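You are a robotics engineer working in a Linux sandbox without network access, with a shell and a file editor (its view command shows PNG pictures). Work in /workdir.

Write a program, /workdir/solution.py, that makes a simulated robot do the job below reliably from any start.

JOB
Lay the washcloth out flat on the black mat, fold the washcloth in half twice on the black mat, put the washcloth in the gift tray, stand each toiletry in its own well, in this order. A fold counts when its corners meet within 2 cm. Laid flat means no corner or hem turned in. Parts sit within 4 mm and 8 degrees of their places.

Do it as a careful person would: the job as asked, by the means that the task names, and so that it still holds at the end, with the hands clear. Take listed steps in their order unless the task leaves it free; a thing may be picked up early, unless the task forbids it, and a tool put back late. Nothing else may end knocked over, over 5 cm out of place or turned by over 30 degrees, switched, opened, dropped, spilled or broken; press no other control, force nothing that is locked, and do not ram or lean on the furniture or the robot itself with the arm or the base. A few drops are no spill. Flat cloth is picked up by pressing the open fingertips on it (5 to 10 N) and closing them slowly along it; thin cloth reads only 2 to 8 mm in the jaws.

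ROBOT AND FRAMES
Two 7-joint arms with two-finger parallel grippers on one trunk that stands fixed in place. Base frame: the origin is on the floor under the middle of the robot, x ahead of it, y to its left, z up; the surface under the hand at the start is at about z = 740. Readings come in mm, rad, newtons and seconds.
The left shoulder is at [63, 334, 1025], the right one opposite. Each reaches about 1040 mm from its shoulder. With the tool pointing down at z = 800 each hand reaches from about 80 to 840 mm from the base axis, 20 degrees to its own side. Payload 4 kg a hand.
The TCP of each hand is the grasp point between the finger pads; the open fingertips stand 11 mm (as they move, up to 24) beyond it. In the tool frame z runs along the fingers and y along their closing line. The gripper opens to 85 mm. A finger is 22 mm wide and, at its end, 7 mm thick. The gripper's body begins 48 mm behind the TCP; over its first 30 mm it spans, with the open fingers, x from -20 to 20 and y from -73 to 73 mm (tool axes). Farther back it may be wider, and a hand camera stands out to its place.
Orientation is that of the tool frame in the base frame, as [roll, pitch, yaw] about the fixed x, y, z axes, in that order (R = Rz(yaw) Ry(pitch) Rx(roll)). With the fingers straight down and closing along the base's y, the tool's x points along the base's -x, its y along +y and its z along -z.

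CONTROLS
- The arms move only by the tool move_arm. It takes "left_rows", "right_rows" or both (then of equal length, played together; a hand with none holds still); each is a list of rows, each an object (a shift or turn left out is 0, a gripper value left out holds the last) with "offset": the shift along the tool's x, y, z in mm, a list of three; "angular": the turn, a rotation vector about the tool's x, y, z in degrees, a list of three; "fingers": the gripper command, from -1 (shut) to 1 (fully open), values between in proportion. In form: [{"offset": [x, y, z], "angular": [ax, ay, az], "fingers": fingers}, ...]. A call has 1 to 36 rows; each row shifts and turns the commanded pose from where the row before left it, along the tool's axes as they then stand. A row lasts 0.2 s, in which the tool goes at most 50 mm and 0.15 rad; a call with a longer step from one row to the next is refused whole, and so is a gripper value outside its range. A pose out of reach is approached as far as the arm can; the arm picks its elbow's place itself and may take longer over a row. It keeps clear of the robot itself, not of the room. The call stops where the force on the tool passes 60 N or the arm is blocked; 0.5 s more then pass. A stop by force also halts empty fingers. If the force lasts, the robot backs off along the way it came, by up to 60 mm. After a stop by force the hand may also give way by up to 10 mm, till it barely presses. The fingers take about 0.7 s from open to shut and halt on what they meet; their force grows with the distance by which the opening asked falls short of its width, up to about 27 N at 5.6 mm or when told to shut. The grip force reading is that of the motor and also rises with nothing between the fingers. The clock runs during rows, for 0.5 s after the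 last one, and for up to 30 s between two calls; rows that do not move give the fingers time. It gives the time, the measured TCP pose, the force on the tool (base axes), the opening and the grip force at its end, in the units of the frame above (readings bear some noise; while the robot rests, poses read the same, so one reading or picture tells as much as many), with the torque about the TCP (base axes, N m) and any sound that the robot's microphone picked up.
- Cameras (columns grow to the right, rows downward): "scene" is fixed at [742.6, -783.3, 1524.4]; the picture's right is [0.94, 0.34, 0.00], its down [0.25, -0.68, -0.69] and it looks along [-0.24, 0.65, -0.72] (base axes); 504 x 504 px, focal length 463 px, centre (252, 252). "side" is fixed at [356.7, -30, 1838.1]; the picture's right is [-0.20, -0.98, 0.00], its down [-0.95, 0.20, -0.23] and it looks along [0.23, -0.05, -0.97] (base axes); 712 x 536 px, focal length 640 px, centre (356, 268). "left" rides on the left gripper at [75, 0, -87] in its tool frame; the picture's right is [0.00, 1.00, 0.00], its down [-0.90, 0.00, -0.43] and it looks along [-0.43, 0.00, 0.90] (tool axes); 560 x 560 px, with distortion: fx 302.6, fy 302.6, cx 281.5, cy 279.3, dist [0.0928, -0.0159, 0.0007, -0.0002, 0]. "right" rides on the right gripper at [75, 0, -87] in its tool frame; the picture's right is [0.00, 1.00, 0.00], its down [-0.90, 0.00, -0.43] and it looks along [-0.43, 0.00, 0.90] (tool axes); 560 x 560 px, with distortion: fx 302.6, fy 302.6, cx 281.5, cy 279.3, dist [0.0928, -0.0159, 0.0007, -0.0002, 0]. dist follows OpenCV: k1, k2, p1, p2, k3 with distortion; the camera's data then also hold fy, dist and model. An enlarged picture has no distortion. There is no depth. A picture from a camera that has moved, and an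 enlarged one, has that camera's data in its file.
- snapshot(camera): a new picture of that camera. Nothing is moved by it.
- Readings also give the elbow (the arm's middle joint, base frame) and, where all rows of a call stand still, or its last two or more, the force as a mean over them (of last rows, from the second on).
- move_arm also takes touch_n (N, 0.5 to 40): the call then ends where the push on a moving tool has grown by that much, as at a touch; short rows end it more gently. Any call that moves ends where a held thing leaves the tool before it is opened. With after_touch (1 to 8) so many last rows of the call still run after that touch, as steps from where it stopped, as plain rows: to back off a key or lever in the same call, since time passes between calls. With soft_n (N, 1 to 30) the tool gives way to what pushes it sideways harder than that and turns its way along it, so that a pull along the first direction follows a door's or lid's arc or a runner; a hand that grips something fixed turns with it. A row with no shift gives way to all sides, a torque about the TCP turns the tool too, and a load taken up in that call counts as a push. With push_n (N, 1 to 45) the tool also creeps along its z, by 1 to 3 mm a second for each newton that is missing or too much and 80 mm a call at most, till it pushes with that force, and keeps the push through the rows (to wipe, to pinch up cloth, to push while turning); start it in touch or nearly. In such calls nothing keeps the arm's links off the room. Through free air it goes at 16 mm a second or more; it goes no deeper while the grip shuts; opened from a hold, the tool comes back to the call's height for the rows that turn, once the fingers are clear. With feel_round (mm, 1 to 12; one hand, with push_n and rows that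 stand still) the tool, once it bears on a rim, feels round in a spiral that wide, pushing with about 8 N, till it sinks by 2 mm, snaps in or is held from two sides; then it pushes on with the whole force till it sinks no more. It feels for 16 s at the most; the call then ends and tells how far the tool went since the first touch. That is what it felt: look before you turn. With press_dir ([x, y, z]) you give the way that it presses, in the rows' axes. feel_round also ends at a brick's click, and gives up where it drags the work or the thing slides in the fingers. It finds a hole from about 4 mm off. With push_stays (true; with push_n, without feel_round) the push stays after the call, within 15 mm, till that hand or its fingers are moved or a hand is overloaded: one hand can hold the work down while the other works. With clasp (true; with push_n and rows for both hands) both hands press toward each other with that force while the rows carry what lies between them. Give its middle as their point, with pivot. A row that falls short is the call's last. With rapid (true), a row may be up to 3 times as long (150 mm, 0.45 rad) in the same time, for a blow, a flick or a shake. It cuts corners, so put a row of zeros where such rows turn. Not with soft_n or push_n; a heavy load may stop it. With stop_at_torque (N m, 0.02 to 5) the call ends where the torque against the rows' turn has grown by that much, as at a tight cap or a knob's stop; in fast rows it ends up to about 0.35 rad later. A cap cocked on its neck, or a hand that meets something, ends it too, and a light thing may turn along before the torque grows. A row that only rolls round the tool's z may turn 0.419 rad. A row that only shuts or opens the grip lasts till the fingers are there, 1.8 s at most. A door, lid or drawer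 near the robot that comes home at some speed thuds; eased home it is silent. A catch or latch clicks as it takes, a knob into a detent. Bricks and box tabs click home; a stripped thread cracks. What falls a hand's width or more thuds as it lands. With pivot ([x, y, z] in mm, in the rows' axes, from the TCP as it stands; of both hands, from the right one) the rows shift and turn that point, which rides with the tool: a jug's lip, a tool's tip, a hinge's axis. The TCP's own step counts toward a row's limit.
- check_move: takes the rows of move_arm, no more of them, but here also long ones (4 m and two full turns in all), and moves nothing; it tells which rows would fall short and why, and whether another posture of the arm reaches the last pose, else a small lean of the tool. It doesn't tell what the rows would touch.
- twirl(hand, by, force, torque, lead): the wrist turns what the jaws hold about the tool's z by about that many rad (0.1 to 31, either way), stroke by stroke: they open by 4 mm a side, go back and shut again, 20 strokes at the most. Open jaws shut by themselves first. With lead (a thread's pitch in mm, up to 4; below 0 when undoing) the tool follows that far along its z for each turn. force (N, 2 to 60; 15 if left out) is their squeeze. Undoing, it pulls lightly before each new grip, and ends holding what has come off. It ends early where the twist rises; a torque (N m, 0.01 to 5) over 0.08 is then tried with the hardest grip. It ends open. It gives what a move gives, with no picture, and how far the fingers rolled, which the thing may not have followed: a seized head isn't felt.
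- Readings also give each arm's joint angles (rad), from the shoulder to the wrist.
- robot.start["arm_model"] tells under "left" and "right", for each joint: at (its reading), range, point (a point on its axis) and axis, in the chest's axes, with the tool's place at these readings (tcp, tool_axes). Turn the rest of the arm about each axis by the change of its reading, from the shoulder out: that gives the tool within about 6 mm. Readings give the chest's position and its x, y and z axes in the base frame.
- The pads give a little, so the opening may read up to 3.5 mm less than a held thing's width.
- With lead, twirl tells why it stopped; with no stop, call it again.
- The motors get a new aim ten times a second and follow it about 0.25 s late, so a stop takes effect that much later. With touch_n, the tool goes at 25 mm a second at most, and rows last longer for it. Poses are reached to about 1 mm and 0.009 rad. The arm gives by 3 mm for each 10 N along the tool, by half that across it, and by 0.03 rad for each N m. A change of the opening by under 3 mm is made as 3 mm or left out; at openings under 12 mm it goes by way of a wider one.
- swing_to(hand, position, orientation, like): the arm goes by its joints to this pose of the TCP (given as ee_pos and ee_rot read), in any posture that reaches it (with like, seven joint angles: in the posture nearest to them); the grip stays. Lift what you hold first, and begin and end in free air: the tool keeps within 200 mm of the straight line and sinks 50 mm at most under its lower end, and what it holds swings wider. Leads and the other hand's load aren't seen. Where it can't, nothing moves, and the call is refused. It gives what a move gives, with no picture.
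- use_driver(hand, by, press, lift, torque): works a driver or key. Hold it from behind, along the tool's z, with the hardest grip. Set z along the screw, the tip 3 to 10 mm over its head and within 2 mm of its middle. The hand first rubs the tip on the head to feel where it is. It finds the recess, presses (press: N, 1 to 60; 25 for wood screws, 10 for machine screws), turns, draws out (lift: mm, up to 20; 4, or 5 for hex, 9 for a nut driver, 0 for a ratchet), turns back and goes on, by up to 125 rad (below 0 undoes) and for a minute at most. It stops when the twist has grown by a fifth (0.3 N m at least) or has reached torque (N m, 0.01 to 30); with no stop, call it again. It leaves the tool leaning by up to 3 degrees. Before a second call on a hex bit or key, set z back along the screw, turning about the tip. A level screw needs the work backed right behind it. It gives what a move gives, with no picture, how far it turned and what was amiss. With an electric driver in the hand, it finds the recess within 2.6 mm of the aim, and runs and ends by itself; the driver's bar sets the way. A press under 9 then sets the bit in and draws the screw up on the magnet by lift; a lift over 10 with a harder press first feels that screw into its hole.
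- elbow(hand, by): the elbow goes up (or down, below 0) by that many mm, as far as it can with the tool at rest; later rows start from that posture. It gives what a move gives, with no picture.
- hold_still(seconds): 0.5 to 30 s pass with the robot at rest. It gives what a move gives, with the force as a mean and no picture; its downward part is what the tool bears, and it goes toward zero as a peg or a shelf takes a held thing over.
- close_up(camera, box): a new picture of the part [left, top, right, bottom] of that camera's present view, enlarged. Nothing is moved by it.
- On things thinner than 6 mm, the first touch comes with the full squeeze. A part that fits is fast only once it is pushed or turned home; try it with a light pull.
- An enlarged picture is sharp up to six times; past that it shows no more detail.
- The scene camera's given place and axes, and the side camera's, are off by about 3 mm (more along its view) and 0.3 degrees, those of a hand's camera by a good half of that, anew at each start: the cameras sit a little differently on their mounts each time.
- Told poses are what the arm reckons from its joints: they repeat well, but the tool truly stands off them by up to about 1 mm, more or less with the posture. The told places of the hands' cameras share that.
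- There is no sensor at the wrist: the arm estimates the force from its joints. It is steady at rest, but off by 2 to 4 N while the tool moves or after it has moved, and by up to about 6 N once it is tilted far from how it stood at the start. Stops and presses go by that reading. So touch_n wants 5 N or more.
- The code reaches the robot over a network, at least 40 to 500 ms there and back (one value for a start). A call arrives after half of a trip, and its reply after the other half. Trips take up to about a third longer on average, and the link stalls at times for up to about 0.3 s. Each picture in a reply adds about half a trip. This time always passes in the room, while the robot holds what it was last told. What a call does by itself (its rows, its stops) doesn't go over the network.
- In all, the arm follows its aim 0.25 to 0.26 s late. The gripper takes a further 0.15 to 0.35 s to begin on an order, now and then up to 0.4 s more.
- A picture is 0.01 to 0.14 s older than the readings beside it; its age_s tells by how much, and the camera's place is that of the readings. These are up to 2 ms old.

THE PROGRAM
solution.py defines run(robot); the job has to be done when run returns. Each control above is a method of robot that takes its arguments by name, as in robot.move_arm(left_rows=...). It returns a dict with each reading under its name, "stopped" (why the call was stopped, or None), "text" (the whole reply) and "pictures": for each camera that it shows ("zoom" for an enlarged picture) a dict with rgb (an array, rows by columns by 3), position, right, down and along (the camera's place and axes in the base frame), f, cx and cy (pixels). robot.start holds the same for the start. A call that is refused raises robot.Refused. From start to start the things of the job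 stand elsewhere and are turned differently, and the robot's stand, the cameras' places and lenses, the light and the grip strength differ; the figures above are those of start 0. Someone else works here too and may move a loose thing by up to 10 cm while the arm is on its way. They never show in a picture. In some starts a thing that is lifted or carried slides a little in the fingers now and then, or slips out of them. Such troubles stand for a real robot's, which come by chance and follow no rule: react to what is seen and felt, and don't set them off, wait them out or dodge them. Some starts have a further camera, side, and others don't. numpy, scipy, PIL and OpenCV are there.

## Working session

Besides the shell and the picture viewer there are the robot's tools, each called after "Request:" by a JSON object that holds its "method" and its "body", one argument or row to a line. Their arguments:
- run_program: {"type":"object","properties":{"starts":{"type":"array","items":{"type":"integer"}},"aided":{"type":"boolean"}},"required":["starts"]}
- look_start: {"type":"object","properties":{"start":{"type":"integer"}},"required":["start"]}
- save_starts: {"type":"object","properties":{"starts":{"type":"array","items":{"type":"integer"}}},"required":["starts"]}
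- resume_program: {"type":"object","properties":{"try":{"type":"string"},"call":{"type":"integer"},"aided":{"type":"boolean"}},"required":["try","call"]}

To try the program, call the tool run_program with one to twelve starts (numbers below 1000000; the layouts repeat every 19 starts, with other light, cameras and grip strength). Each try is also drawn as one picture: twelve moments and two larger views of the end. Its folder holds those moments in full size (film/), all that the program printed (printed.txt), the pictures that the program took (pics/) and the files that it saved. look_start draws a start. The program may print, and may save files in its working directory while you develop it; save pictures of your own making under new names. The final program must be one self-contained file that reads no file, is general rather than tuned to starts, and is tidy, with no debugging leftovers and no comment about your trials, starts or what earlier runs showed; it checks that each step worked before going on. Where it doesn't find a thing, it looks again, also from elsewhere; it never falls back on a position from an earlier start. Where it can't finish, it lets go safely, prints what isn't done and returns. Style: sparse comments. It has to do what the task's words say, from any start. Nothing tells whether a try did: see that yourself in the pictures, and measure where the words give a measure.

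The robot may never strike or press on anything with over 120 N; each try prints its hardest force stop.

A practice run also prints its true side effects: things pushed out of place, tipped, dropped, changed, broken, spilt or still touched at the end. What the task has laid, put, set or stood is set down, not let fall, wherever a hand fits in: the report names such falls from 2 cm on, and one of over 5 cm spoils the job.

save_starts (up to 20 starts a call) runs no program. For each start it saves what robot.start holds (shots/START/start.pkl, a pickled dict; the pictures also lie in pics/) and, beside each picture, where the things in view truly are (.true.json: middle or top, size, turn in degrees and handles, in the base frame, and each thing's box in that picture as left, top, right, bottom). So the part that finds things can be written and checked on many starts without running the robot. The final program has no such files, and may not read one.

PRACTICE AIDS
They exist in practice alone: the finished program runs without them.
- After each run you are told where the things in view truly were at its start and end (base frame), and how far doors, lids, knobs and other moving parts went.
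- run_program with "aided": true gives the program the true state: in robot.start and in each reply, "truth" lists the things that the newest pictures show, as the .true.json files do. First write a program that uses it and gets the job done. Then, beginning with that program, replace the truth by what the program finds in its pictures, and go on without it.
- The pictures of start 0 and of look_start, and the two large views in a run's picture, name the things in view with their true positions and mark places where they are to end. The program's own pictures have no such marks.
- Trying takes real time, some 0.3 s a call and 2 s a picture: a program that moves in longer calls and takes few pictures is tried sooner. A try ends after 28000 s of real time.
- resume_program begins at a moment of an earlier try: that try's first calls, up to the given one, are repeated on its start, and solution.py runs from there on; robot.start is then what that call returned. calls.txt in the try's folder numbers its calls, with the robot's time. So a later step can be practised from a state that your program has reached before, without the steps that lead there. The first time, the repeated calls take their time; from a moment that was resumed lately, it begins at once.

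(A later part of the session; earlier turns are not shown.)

View /workdir/dev/v.png

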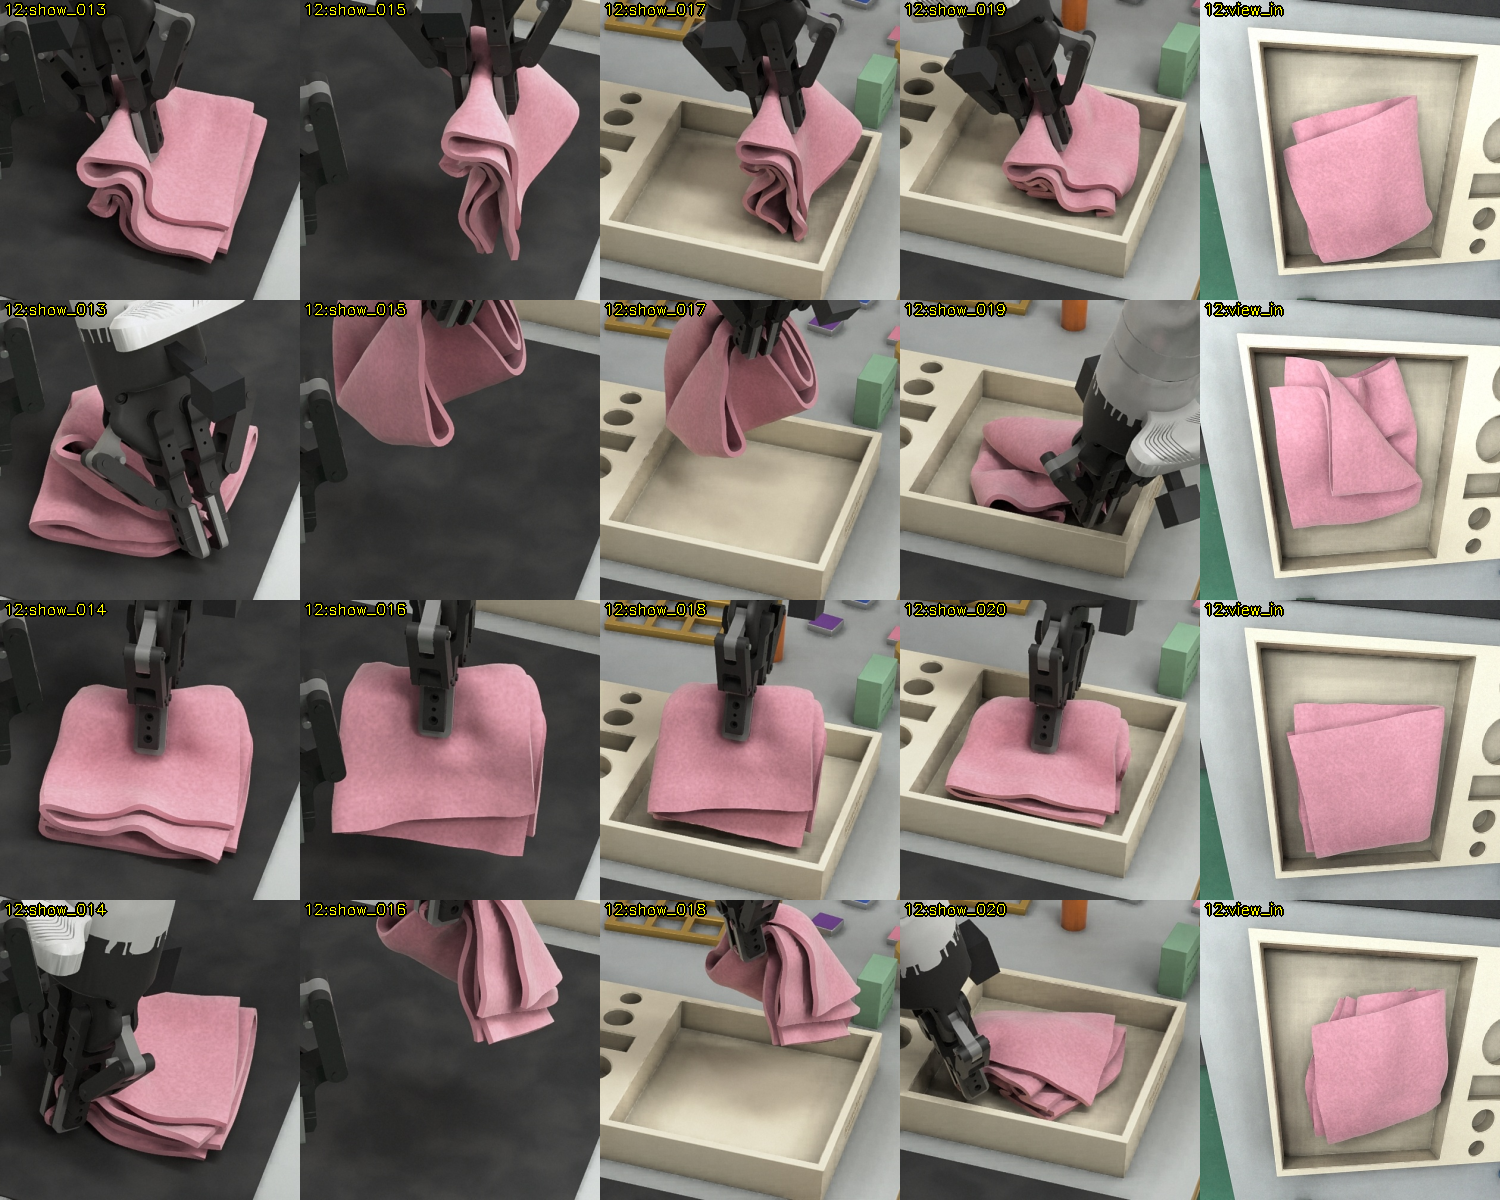

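```bash
cd /workdir && ls -la . src dev runs | head -120
```

```text
.:
total 84
drwxr-xr-x  9 agent agent  4096 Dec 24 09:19 .
drwxr-xr-x 22 root  root   4096 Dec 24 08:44 ..
drwxr-xr-x  2 agent agent  4096 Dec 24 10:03 __pycache__
drwxr-xr-x  2 agent agent  4096 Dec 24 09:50 dev
drwxr-xr-x  2 agent agent  4096 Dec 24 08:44 pics
drwxr-xr-x 49 agent agent  4096 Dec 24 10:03 runs
drwxr-xr-x 22 agent agent  4096 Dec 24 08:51 shots
-rw-r--r--  1 agent agent 44656 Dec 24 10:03 solution.py
drwxr-xr-x  2 agent agent  4096 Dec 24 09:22 src
drwxr-xr-x  3 agent agent  4096 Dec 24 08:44 start0

dev:
total 19868
drwxr-xr-x 2 agent agent    4096 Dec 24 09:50 .
drwxr-xr-x 9 agent agent    4096 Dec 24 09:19 ..
-rw-r--r-- 1 agent agent    2208 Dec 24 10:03 _e.py
-rw-r--r-- 1 agent agent    3755 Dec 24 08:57 base.py
-rw-r--r-- 1 agent agent     212 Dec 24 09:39 c.sh
-rw-r--r-- 1 agent agent     894 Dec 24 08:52 e1.py
-rw-r--r-- 1 agent agent    1279 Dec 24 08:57 e2.py
-rw-r--r-- 1 agent agent    1327 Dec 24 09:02 e3.py
-rw-r--r-- 1 agent agent    1736 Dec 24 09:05 e4.py
-rw-r--r-- 1 agent agent    2093 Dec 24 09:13 e5.py
-rw-r--r-- 1 agent agent     741 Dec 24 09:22 e6.py
-rw-r--r-- 1 agent agent    1399 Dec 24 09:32 e7.py
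-rw-r--r-- 1 agent agent    1144 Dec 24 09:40 e8.py
-rw-r--r-- 1 agent agent    2198 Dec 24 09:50 e9.py
-rw-r--r-- 1 agent agent     849 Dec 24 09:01 k.py
-rw-r--r-- 1 agent agent    1074 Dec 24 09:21 lib.py
-rw-r--r-- 1 agent agent 4419919 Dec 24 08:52 m_left.png
-rw-r--r-- 1 agent agent 4453023 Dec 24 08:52 m_right.png
-rw-r--r-- 1 agent agent 5072391 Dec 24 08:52 m_scene.png
-rw-r--r-- 1 agent agent 3803072 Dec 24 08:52 m_side.png
-rw-r--r-- 1 agent agent     101 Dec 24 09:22 mk.sh
-rw-r--r-- 1 agent agent     549 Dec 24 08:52 mont.py
-rw-r--r-- 1 agent agent     826 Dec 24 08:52 ov.py
-rw-r--r-- 1 agent agent     337 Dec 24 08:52 ov2.py
-rw-r--r-- 1 agent agent    4247 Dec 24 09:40 shim.py
-rw-r--r-- 1 agent agent     815 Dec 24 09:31 t1.py
-rw-r--r-- 1 agent agent     833 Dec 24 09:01 t_cloth.py
-rw-r--r-- 1 agent agent     909 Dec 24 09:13 t_col.py
-rw-r--r-- 1 agent agent     730 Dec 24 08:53 tile.py
-rw-r--r-- 1 agent agent 2472534 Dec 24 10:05 v.png
-rw-r--r-- 1 agent agent    3403 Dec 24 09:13 x_common.py

runs:
total 196
drwxr-xr-x 49 agent agent 4096 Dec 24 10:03 .
drwxr-xr-x  9 agent agent 4096 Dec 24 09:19 ..
drwxr-xr-x  4 agent agent 4096 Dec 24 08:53 002_start0
drwxr-xr-x  4 agent agent 4096 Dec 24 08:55 003_start10
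drwxr-xr-x  4 agent agent 4096 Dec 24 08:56 003_start4
drwxr-xr-x  4 agent agent 4096 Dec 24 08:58 004_start10
drwxr-xr-x  4 agent agent 4096 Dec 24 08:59 004_start4
drwxr-xr-x  4 agent agent 4096 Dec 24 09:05 005_start10
drwxr-xr-x  4 agent agent 4096 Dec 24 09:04 005_start3
drwxr-xr-x  4 agent agent 4096 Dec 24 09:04 005_start4
drwxr-xr-x  4 agent agent 4096 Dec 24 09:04 005_start5
drwxr-xr-x  4 agent agent 4096 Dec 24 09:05 005_start6
drwxr-xr-x  4 agent agent 4096 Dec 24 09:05 005_start7
drwxr-xr-x  4 agent agent 4096 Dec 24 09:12 006_start10
drwxr-xr-x  4 agent agent 4096 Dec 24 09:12 006_start3
drwxr-xr-x  4 agent agent 4096 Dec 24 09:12 006_start4
drwxr-xr-x  4 agent agent 4096 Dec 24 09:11 006_start5
drwxr-xr-x  4 agent agent 4096 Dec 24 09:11 006_start6
drwxr-xr-x  4 agent agent 4096 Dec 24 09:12 006_start7
drwxr-xr-x  4 agent agent 4096 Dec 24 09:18 007_start0
drwxr-xr-x  4 agent agent 4096 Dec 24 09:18 007_start10
drwxr-xr-x  4 agent agent 4096 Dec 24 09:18 007_start15
drwxr-xr-x  4 agent agent 4096 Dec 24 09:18 007_start4
drwxr-xr-x  4 agent agent 4096 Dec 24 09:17 007_start5
drwxr-xr-x  4 agent agent 4096 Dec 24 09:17 007_start7
drwxr-xr-x  4 agent agent 4096 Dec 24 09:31 008_start0
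drwxr-xr-x  4 agent agent 4096 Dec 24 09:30 008_start1
drwxr-xr-x  4 agent agent 4096 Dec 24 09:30 008_start14
drwxr-xr-x  4 agent agent 4096 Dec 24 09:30 008_start15
drwxr-xr-x  4 agent agent 4096 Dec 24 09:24 008_start3
drwxr-xr-x  4 agent agent 4096 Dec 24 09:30 008_start9
drwxr-xr-x  4 agent agent 4096 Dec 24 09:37 009_start2
drwxr-xr-x  4 agent agent 4096 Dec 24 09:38 009_start3
drwxr-xr-x  4 agent agent 4096 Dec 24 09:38 009_start4
drwxr-xr-x  4 agent agent 4096 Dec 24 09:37 009_start5
drwxr-xr-x  4 agent agent 4096 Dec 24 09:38 009_start6
drwxr-xr-x  4 agent agent 4096 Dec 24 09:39 009_start8
drwxr-xr-x  4 agent agent 4096 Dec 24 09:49 010_start10
drwxr-xr-x  4 agent agent 4096 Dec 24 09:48 010_start11
drwxr-xr-x  4 agent agent 4096 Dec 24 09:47 010_start12
drwxr-xr-x  4 agent agent 4096 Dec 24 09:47 010_start13
drwxr-xr-x  4 agent agent 4096 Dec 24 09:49 010_start16
drwxr-xr-x  4 agent agent 4096 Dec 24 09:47 010_start17
drwxr-xr-x  4 agent agent 4096 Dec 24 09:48 010_start18
drwxr-xr-x  4 agent agent 4096 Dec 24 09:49 010_start7
drwxr-xr-x  4 agent agent 4096 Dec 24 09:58 011_start12
drwxr-xr-x  4 agent agent 4096 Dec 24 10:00 012_start12
drwxr-xr-x  4 agent agent 4096 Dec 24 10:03 013_start12
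drwxr-xr-x  4 agent agent 4096 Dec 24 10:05 014_start12

src:
total 52
drwxr-xr-x 2 agent agent  4096 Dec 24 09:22 .
drwxr-xr-x 9 agent agent  4096 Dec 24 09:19 ..
-rw-r--r-- 1 agent agent 13539 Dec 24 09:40 a_motion.py
-rw-r--r-- 1 agent agent  8353 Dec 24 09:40 b_clothvis.py
-rw-r--r-- 1 agent agent 16309 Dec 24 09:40 e_cloth.py
```

```bash
cd /workdir && cat src/a_motion.py
```

```text
import copy
import itertools

import cv2
import numpy as np
from scipy import ndimage, optimize
from scipy.spatial.transform import Rotation as Rot

HANDS = ('left', 'right')
SIDE = {'left': 1.0, 'right': -1.0}
OTHER = {'left': 'right', 'right': 'left'}
UP = np.array([0.0, 0.0, 1.0])
UPPER_ARM, FOREARM, WRIST = 420.8, 314.4, 309.5
OPEN = 85.0
TABLE = 740.0


class Trouble(Exception):
    """A step did not work."""


# ---------------------------------------------------------------- geometry

def vec(*a):
    return np.array(a, float)


def at(p, z):
    return vec(p[0], p[1], z)


def norm(v):
    return float(np.linalg.norm(v))


def unit(v):
    return np.asarray(v, float) / max(norm(v), 1e-9)


def heading(v):
    return float(np.degrees(np.arctan2(v[1], v[0])))


def toward(deg):
    return vec(np.cos(np.radians(deg)), np.sin(np.radians(deg)), 0)


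def wrap(deg, period=360):
    return (deg + period / 2) % period - period / 2


def turn(axis, deg):
    return Rot.from_rotvec(unit(axis) * np.radians(deg)).as_matrix()


def down(yaw):
    """Fingers straight down, the camera on the side that `yaw` points to."""
    return turn(UP, yaw) @ np.diag([1.0, -1.0, -1.0])


def lean(R, way, deg):
    """Tips the tool so that the fingers point more along the level direction `way`."""
    return turn(np.cross(way, UP), deg) @ R


def tip_length(opening):
    """How far the fingertips stand beyond the TCP."""
    return np.sqrt(57.15 ** 2 - (opening / 2 - 6) ** 2) - 32.8


def tcp(tip, R, opening=0.0):
    return tip - tip_length(opening) * R[:, 2]


def square(centre, half, yaw=0.0):
    return np.array([centre + toward(yaw + a) * half * np.sqrt(2) for a in (45, 135, 225, 315)])


def shoulder(hand):
    return vec(60, 332 * SIDE[hand], 1025)


def zyz(M):
    return (np.arctan2(M[1, 2], M[0, 2]), np.arccos(np.clip(M[2, 2], -1, 1)), np.arctan2(M[2, 1], -M[2, 0]))


def posture(hand, p, R):
    """Joint angles with the elbow up for a tool pose, or None if it is too far."""
    span = p - WRIST * R[:, 2] - shoulder(hand)
    d = norm(span)
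    if not 250 < d < UPPER_ARM + FOREARM - 3:
        return None
    azimuth = np.arctan2(span[1], span[0])
    bend = np.arccos((d * d - UPPER_ARM ** 2 - FOREARM ** 2) / (2 * UPPER_ARM * FOREARM))
    upper = np.arccos(span[2] / d) - np.arctan2(FOREARM * np.sin(bend), UPPER_ARM + FOREARM * np.cos(bend))
    ca, sa, cf, sf = np.cos(azimuth), np.sin(azimuth), np.cos(upper + bend), np.sin(upper + bend)
    forearm = np.array([[ca * cf, -sa, ca * sf], [sa * cf, ca, sa * sf], [-sf, 0, cf]])
    a, b, c = zyz(forearm.T @ R * vec(-1, -1, 1))
    s = SIDE[hand]
    return vec(-s * azimuth, upper, 0, bend, s * a, b, s * c)


def ease(hand, p, R, roll=True):
    """Roughly the radians left to the nearest joint limit; below 0 the pose is to be avoided."""
    q = posture(hand, p, R)
    if q is None:
        return -0.5 - abs(norm(p - WRIST * R[:, 2] - shoulder(hand)) - 500) / 500
    return min(q[3] - 0.3, 2.45 - q[3], 1.98 - q[5], q[5] * np.cos(q[4]) - 0.3, 2.7 - abs(q[6]) * roll)


def within_reach(hand, tip, R):
    """The pose with the shut fingertips at `tip`, leaned away from R no more than the arm needs."""
    outward = at(tip - shoulder(hand), 0)
    leans = {deg: lean(R, outward, deg) for deg in range(-40, 51, 2)}
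    best = max(leans, key=lambda deg: min(0.06, ease(hand, tcp(tip, leans[deg]), leans[deg], False)) - abs(deg) / 2000)
    return tcp(tip, leans[best]), leans[best]


def gap(first, second):
    """Roughly the free space between the two hands at these poses."""
    balls = np.array([[0, 0, 0, 15], [0, 35, -60, 30], [0, -35, -60, 30], [70, 0, -100, 35],
                      [0, 0, -130, 48], [0, 0, -200, 48], [0, 0, -300, 65]])
    a, b = (pose[0] + balls[:, :3] @ pose[1].T for pose in (first, second))
    return (np.linalg.norm(a[:, None] - b, axis=2) - balls[:, 3, None] - balls[:, 3]).min()


def between(a, b, step=35.0, spin=0.13, rows=1):
    """Poses (p, R, opening) along the straight way from pose a to pose b."""
    shift = b[0] - a[0]
    rotation = Rot.from_matrix(a[1].T @ b[1]).as_rotvec()
    n = max(rows, int(np.ceil(norm(shift) / step)), int(np.ceil(norm(rotation) / spin)))
    opening = b[2] if len(b) > 2 else None
    return [(a[0] + shift * k / n, a[1] @ Rot.from_rotvec(rotation * k / n).as_matrix(), opening)
            for k in range(1, n + 1)]


def rows_of(start, poses):
    """The rows for move_arm that lead from a pose through further ones."""
    p, R = start
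    rows = []
    for q, Q, opening in poses:
        row = {'offset': (R.T @ (q - p)).tolist(), 'angular': Rot.from_matrix(R.T @ Q).as_rotvec(degrees=True).tolist()}
        if opening is not None:
            row['fingers'] = float(np.clip(2 * opening / OPEN - 1, -1, 1))
        rows.append(row)
        p, R = q, Q
    return rows


# ---------------------------------------------------------------- pictures

class View:
    """A picture with its camera."""

    def __init__(self, picture):
        self.rgb = picture['rgb']
        self.origin = np.array(picture['position'], float)
        self.axes = np.array([unit(picture[k]) for k in ('right', 'down', 'along')])
        self.focal = vec(picture['f'], picture.get('fy', picture['f']))
        self.centre = vec(picture['cx'], picture['cy']) - 0.5
        self.dist = np.array(picture.get('dist', np.zeros(5)), float)
        self.size = vec(self.rgb.shape[1], self.rgb.shape[0])

    def distort(self, xy):
        k1, k2, p1, p2, k3 = self.dist
        x, y = xy[..., 0], xy[..., 1]
        r = np.minimum(x * x + y * y, 2.5)
        gain = 1 + r * (k1 + r * (k2 + r * k3))
        return np.stack([x * gain + 2 * p1 * x * y + p2 * (r + 2 * x * x),
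                         y * gain + 2 * p2 * x * y + p1 * (r + 2 * y * y)], -1)

    def project(self, points):
        c = (np.asarray(points, float) - self.origin) @ self.axes.T
        return self.distort(np.clip(c[..., :2] / np.maximum(c[..., 2:], 1e-3), -9, 9)) * self.focal + self.centre

    def rays(self, pixels):
        seen = (np.asarray(pixels, float) - self.centre) / self.focal
        xy = seen.copy()
        for _ in range(10):
            xy += seen - self.distort(xy)
        return np.concatenate([xy, np.ones_like(xy[..., :1])], -1) @ self.axes

    def on_plane(self, pixels, z):
        d = self.rays(pixels)
        return self.origin + d * ((z - self.origin[2]) / np.minimum(d[..., 2:], -1e-3))

    def inside(self, pixels, margin=0):
        return np.all((pixels >= margin) & (pixels <= self.size - 1 - margin), -1)

    def sample(self, image, points):
        """Values of `image`, laid out like this picture, at a grid of places in the room."""
        uv = self.project(points).astype(np.float32)
        return cv2.remap(image, uv[..., 0], uv[..., 1], cv2.INTER_LINEAR)


# ---------------------------------------------------------------- the robot

class Rig:
    """Moves in base-frame poses and keeps the latest readings."""

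    def __init__(self, robot):
        self.robot = robot
        self.state = dict(robot.start)
        pictures = robot.start.get('pictures') or {}
        self.mounts = {hand: (View(pictures[hand]), *self.pose(hand)) for hand in HANDS if hand in pictures}

    def call(self, name, **arguments):
        reply = getattr(self.robot, name)(**arguments)
        self.state.update(reply)
        note(self, name, reply)  # DEV
        return reply

    def pose(self, hand):
        return (np.array(self.state[hand + '_ee_pos'], float),
                Rot.from_euler('xyz', self.state[hand + '_ee_rot']).as_matrix())

    def width(self, hand):
        return self.state[hand + '_width']

    def force(self, hand):
        return np.array(self.state[hand + '_force'], float)

    def play(self, paths, **options):
        """Runs each hand's list of poses; False if the move was stopped or fell short."""
        n = max(len(path) for path in paths.values())
        paths = {hand: path + path[-1:] * (n - len(path)) for hand, path in paths.items()}
        for first in range(0, n, 36):
            part = {hand: path[first:first + 36] for hand, path in paths.items()}
            reply = self.call('move_arm', **{h + '_rows': rows_of(self.pose(h), part[h]) for h in part}, **options)
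            if reply['stopped'] or any(norm(self.pose(h)[0] - part[h][-1][0]) > 12 for h in part):
                return False
        return True

    def move(self, goals, step=35.0, **options):
        """Takes each hand straight through its list of poses, the hands keeping time with each other."""
        last = {hand: self.pose(hand) for hand in goals}
        paths = {hand: [] for hand in goals}
        for stage in zip(*goals.values()):
            n = max(len(between(last[hand], goal, step)) for hand, goal in zip(goals, stage))
            for hand, goal in zip(goals, stage):
                paths[hand] += between(last[hand], goal, step, rows=n)
                last[hand] = goal
        return self.play(paths, **options)

    def go(self, hand, p, R=None, opening=None, step=35.0, **options):
        return self.move({hand: [(p, self.pose(hand)[1] if R is None else R, opening)]}, step, **options)

    def fingers(self, hands, opening):
        self.call('move_arm', **{hand + '_rows': [{'fingers': 2 * opening / OPEN - 1}] for hand in hands})

    def route(self, hand, p, R, opening):
        """A straight way that turns the wrist the way round that its last joint allows."""
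        start, S = self.pose(hand)
        axis = np.cross(S[:, 2], R[:, 2])
        tilt = unit(axis) * np.arctan2(norm(axis), S[:, 2] @ R[:, 2])
        rest = (Rot.from_rotvec(tilt).as_matrix() @ S).T @ R
        wanted = self.roll_to(hand, p, R)
        roll = wanted + wrap(np.arctan2(rest[1, 0], rest[0, 0]) - wanted, 2 * np.pi)
        n = max(1, int(np.ceil(norm(p - start) / 45)), int(np.ceil(np.hypot(roll, norm(tilt)) / 0.145)))
        return [(start + (p - start) * s,
                 Rot.from_rotvec(tilt * s).as_matrix() @ S @ Rot.from_rotvec(UP * roll * s).as_matrix(), opening)
                for s in np.arange(1, n + 1) / n]

    def roll_to(self, hand, p, R):
        q = posture(hand, p, R)
        return 0.0 if q is None else SIDE[hand] * (q[6] - self.state[hand + '_joint angles'][6])

    def swing(self, hand, p, R):
        """Goes by the joints, which also brings a cramped arm back to its usual posture."""
        like = posture(hand, p, R)
        try:
            return like is not None and not self.call(
                'swing_to', hand=hand, position=p.tolist(), like=like.tolist(),
                orientation=Rot.from_matrix(R).as_euler('xyz').tolist())['stopped']
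        except self.robot.Refused:
            log('swing refused')  # DEV
            return False

    def travel(self, goals, opening=None):
        """Takes hands through free air to their poses."""
        for _ in range(2):
            if self.play({hand: self.route(hand, *goal, opening) for hand, goal in goals.items()}):
                break
            if self.state['stopped']:
                return False
        for hand, (p, R) in goals.items():
            cramped = self.state[hand + '_joint angles'][5] < 0 or norm(self.pose(hand)[0] - p) > 12
            if cramped and opening and min(p[2], self.pose(hand)[0][2]) > TABLE + 160:
                self.swing(hand, p, R)
        return all(norm(self.pose(hand)[0] - p) < 12 for hand, (p, R) in goals.items())

    def rise(self, hands, z):
        low = {hand: self.pose(hand) for hand in hands if self.pose(hand)[0][2] < z - 5}
        if low:
            self.move({hand: [(at(p, z), R)] for hand, (p, R) in low.items()})

    def snap(self, hand):
        return View(self.call('snapshot', camera=hand)['pictures'][hand])

    def camera(self, hand, p, R):
        """The hand's camera as it stands at this pose of the tool."""
        if hand not in self.mounts:
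            self.mounts[hand] = (self.snap(hand), *self.pose(hand))
        known, q, Q = self.mounts[hand]
        view = copy.copy(known)
        view.origin = p + R @ Q.T @ (known.origin - q)
        view.axes = known.axes @ Q @ R.T
        return view

    def zoom(self, hand, points):
        """An enlarged picture, by the hand's camera, of these points."""
        view = self.camera(hand, *self.pose(hand))
        uv = view.project(points)
        half = int(np.clip((uv.max(0) - uv.min(0)).max() / 2, 40, view.size.min() / 2))
        centre = np.clip((uv.max(0) + uv.min(0)) / 2, half, view.size - half).astype(int)
        box = [int(v) for v in (*(centre - half), *(centre + half))]
        return View(self.call('close_up', camera=hand, box=box)['pictures']['zoom'])

    def vantage(self, hand, target, eye, yaws=(0, 90, -90, 180)):
        """A pose from which the camera, at or near `eye`, sees the target clear of the fingers."""
        mount = self.camera(hand, np.zeros(3), np.eye(3)).origin
        home = unit(at(shoulder(hand) - eye, 0))
        choices = []
        for yaw, pull in itertools.product(yaws, (0, 40, -40, 80, -80, 120, 170, 230, 300)):
            place = eye + home * pull
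            ray, wanted = down(yaw) @ unit(vec(-0.14, 0, 1)), unit(target - place)
            axis = np.cross(ray, wanted)
            R = turn(axis, np.degrees(np.arcsin(norm(axis)))) @ down(yaw)
            p = place - R @ mount
            choices.append((5 * min(0.12, ease(hand, p, R)) - abs(pull) / 800 - abs(self.roll_to(hand, p, R)) / 15, p, R))
        return max(choices, key=lambda choice: choice[0])[1:]
```

```bash
cd /workdir && cat src/b_clothvis.py
```

```text
# ---------------------------------------------------------------- seeing the cloth

MAT = vec(360, 380)
MAT_TOP = TABLE + 2
CLOTH = 280.0
CLOTH_TOP = MAT_TOP + 3.5


def chroma(rgb):
    """Log ratios of red and of blue to green."""
    c = np.log(rgb.astype(np.float32) + 4)
    return c[..., 0] - c[..., 1], c[..., 2] - c[..., 1]


def largest(mask):
    labels, n = ndimage.label(mask)
    return labels == 1 + np.argmax(np.bincount(labels.ravel())[1:]) if n else mask


def border(mask):
    found = cv2.findContours(mask.astype(np.uint8), cv2.RETR_EXTERNAL, cv2.CHAIN_APPROX_NONE)[0]
    return max(found, key=cv2.contourArea)[:, 0].astype(float)


def area(outline):
    return cv2.contourArea(outline[:, :2].astype(np.float32), oriented=True)


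def balanced(view, blur=0.8):
    """The picture, smoothed, with the colour cast of its grey parts taken out."""
    rgb = cv2.GaussianBlur(view.rgb.astype(np.float32), (0, 0), blur)
    red, blue = chroma(rgb)
    grey = (np.abs(red) < 0.14) & (np.abs(blue) < 0.18) & (rgb.max(2) < 240) & (rgb[..., 1] > 30)
    if grey.sum() > 500:
        rgb *= np.exp(-vec(np.median(red[grey]), 0, np.median(blue[grey]))).astype(np.float32)
    return rgb


def pink_mask(view):
    rgb = balanced(view)
    red, blue = chroma(rgb)
    excess = rgb[..., 0] - rgb[..., 1]
    core = largest(ndimage.binary_opening((red > 0.18) & (blue > -0.03) & (blue < 0.75 * red) & (excess > 20)))
    if core.sum() < 150:
        return None
    pale = (rgb[..., 0] > 190) & (excess > 16) & (blue > 0.015)
    mask = (excess > 0.42 * np.median(excess[core])) & (red > 0.12) & (blue > -0.14) | pale
    return ndimage.binary_fill_holes(ndimage.binary_propagation(core & mask, mask=mask))


def cloth_outline(view, z):
    """The cloth's outline on the plane at height z: anticlockwise, a point for each millimetre."""
    mask = pink_mask(view)
    if mask is None:
        return None
    line = view.on_plane(ndimage.gaussian_filter1d(border(mask), 1.0, axis=0, mode='wrap'), z)
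    line = line if area(line) > 0 else line[::-1]
    line = np.vstack([line, line[:1]])
    run = np.r_[0, np.cumsum(np.linalg.norm(np.diff(line, axis=0), axis=1))]
    if not 200 < run[-1] < 4000:
        return None
    return np.column_stack([np.interp(np.arange(int(run[-1])), run, line[:, k]) for k in range(3)])


def middle(outline):
    m = cv2.moments(outline[:, :2].astype(np.float32))
    return vec(m['m10'] / m['m00'], m['m01'] / m['m00'], outline[0, 2])


class Corner:
    """A sharp, roughly square tip of an outline."""

    def __init__(self, outline, index):
        self.index = index
        sides, anchors, self.lengths = [], [], []
        for way in (1, -1):
            run = outline[(index + way * np.arange(260)) % len(outline)]
            anchor = run[4:17].mean(0)
            side = unit(run[11:17].mean(0) - run[4:10].mean(0))
            chords = run[8:] - run[:-8]
            bent = chords[4:] @ side < 0.8 * np.linalg.norm(chords[4:], axis=1)
            self.lengths.append(8 + (np.argmax(bent) if bent.any() else len(bent)))
            sides.append(side)
            anchors.append(anchor)
        self.sides = sides
        self.angle = np.degrees(np.arccos(np.clip(sides[0] @ sides[1], -1, 1)))
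        self.inward = unit(sides[0] + sides[1])
        along = np.linalg.lstsq(np.column_stack([sides[0], -sides[1]]), anchors[1] - anchors[0], rcond=None)[0]
        self.point = anchors[0] + along[0] * sides[0]
        half = np.radians(self.angle / 2)
        self.radius = norm(self.point - outline[index]) * np.sin(half) / max(1 - np.sin(half), 0.05)


def sharp_corners(outline):
    ahead, behind = np.roll(outline, -7, 0) - outline, outline - np.roll(outline, 7, 0)
    bend = np.degrees(np.arctan2(np.cross(behind, ahead)[:, 2], (ahead * behind).sum(1)))
    peaks = np.flatnonzero((bend > 45) & (bend == ndimage.maximum_filter1d(bend, 21, mode='wrap')))
    found = [Corner(outline, i) for i in peaks]
    return [c for c in found if 55 < c.angle < 112 and c.radius < 6.5]


def meet(origins, directions):
    """The point nearest to several rays, and by how much they miss it."""
    across = [np.eye(3) - np.outer(d, d) for d in map(unit, directions)]
    point = np.linalg.solve(sum(across), sum(A @ o for A, o in zip(across, origins)))
    return point, max(norm(A @ (point - o)) for A, o in zip(across, origins))


def lying_corners(views, z):
    """Corners seen from two places, with their true heights, the most open first."""
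    outlines = [cloth_outline(view, z) for view in views]
    if any(outline is None for outline in outlines):
        return []
    first, second = map(sharp_corners, outlines)
    found = []
    for a in first:
        for b in second:
            if norm(a.point - b.point) < 12 and a.inward @ b.inward > 0.9:
                origins = [view.origin for view in views]
                point, miss = meet(origins, [a.point - origins[0], b.point - origins[1]])
                if miss < 2.5:
                    best = max(a, b, key=lambda c: min(c.lengths))
                    best.height = point[2] - z
                    best.point = at(point, z)
                    best.score = (min(70, *best.lengths) + 0.1 * min(100, max(best.lengths))
                                  - 4 * max(0, abs(best.height) - 4) - 1.5 * max(0, abs(a.angle + b.angle - 180) / 2 - 8)
                                  - 6 * max(0, (a.radius + b.radius) / 2 - 3.5))
                    found.append(best)
    return sorted(found, key=lambda c: -c.score)


def box_round(points):
    """The centre, the two sides and the turn (within 45 degrees) of the smallest rectangle round the points."""
    centre, sides, yaw = cv2.minAreaRect(points[:, :2].astype(np.float32))
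    if abs(wrap(yaw, 180)) > 45:
        sides = sides[::-1]
    return vec(*centre, points[0, 2]), vec(*sides), wrap(yaw, 90)


def mat_box(view):
    """The rectangle round the dark patch that the cloth lies on."""
    rgb = balanced(view, 1.2)
    red, blue = chroma(rgb)
    clear = np.broadcast_to(np.arange(len(rgb))[:, None] < view.centre[1] + 0.12 * view.focal[1], red.shape)
    grey = (np.abs(red) < 0.2) & (np.abs(blue) < 0.22) & clear
    level = cv2.threshold(np.uint8(16 * np.sqrt(rgb[..., 1][grey])), 0, 255, cv2.THRESH_OTSU)[0]
    dark = grey & (16 * np.sqrt(rgb[..., 1]) < level)
    cloth = pink_mask(view)
    if cloth is not None:
        dark |= ndimage.binary_dilation(cloth, iterations=3) & clear
    patch = largest(ndimage.binary_opening(ndimage.binary_fill_holes(dark), iterations=4))
    patch &= grey
    if patch.sum() < 2000:
        return None
    return box_round(view.on_plane(cv2.convexHull(np.argwhere(patch)[:, ::-1].astype(np.int32))[:, 0], MAT_TOP))


def flat_corners(outline):
    """The four corners, from the far left one anticlockwise, if the outline is that of the cloth lying flat."""
    centre, sides, yaw = box_round(outline)
    if np.abs(sides - CLOTH).max() > 18:
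        return None
    tips = [int(np.argmax(outline @ toward(yaw + a))) for a in (45, 135, 225, 315)]
    points = outline[tips]
    spans = np.linalg.norm(points - np.roll(points, 1, 0), axis=1)
    diagonals = np.linalg.norm(points[:2] - points[2:], axis=1) / np.sqrt(2)
    log('FLAT', area(outline) / CLOTH ** 2, spans, diagonals)  # DEV
    if area(outline) < 0.96 * CLOTH ** 2 or spans.min() < CLOTH - 20 or diagonals.min() < CLOTH - 11:
        return None
    corners = [Corner(outline, tip) for tip in tips]
    for corner, point in zip(corners, points):
        corner.inward = unit(centre - point)
        corner.point = point - corner.inward * 1.5
    return corners


def edge_pairs(outline, corners):
    """Pairs of corners that one edge of the cloth joins, in anticlockwise order, the best first."""
    place = {c: np.argmin(np.linalg.norm(outline - c.point, axis=1)) for c in corners}
    pairs = []
    for a, b in itertools.permutations(corners, 2):
        run, chord = (place[b] - place[a]) % len(outline), b.point - a.point
        if (CLOTH - 50 < run < CLOTH + 40 and 185 < norm(chord) < CLOTH + 10 and min(a.score, b.score) > 42
                and min(a.sides[0] @ unit(chord), -b.sides[1] @ unit(chord)) > 0.5):
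            pairs.append((min(a.score, b.score) + 0.2 * norm(chord) - 0.3 * abs(run - CLOTH), a, b))
    return sorted(pairs, key=lambda pair: -pair[0])
```

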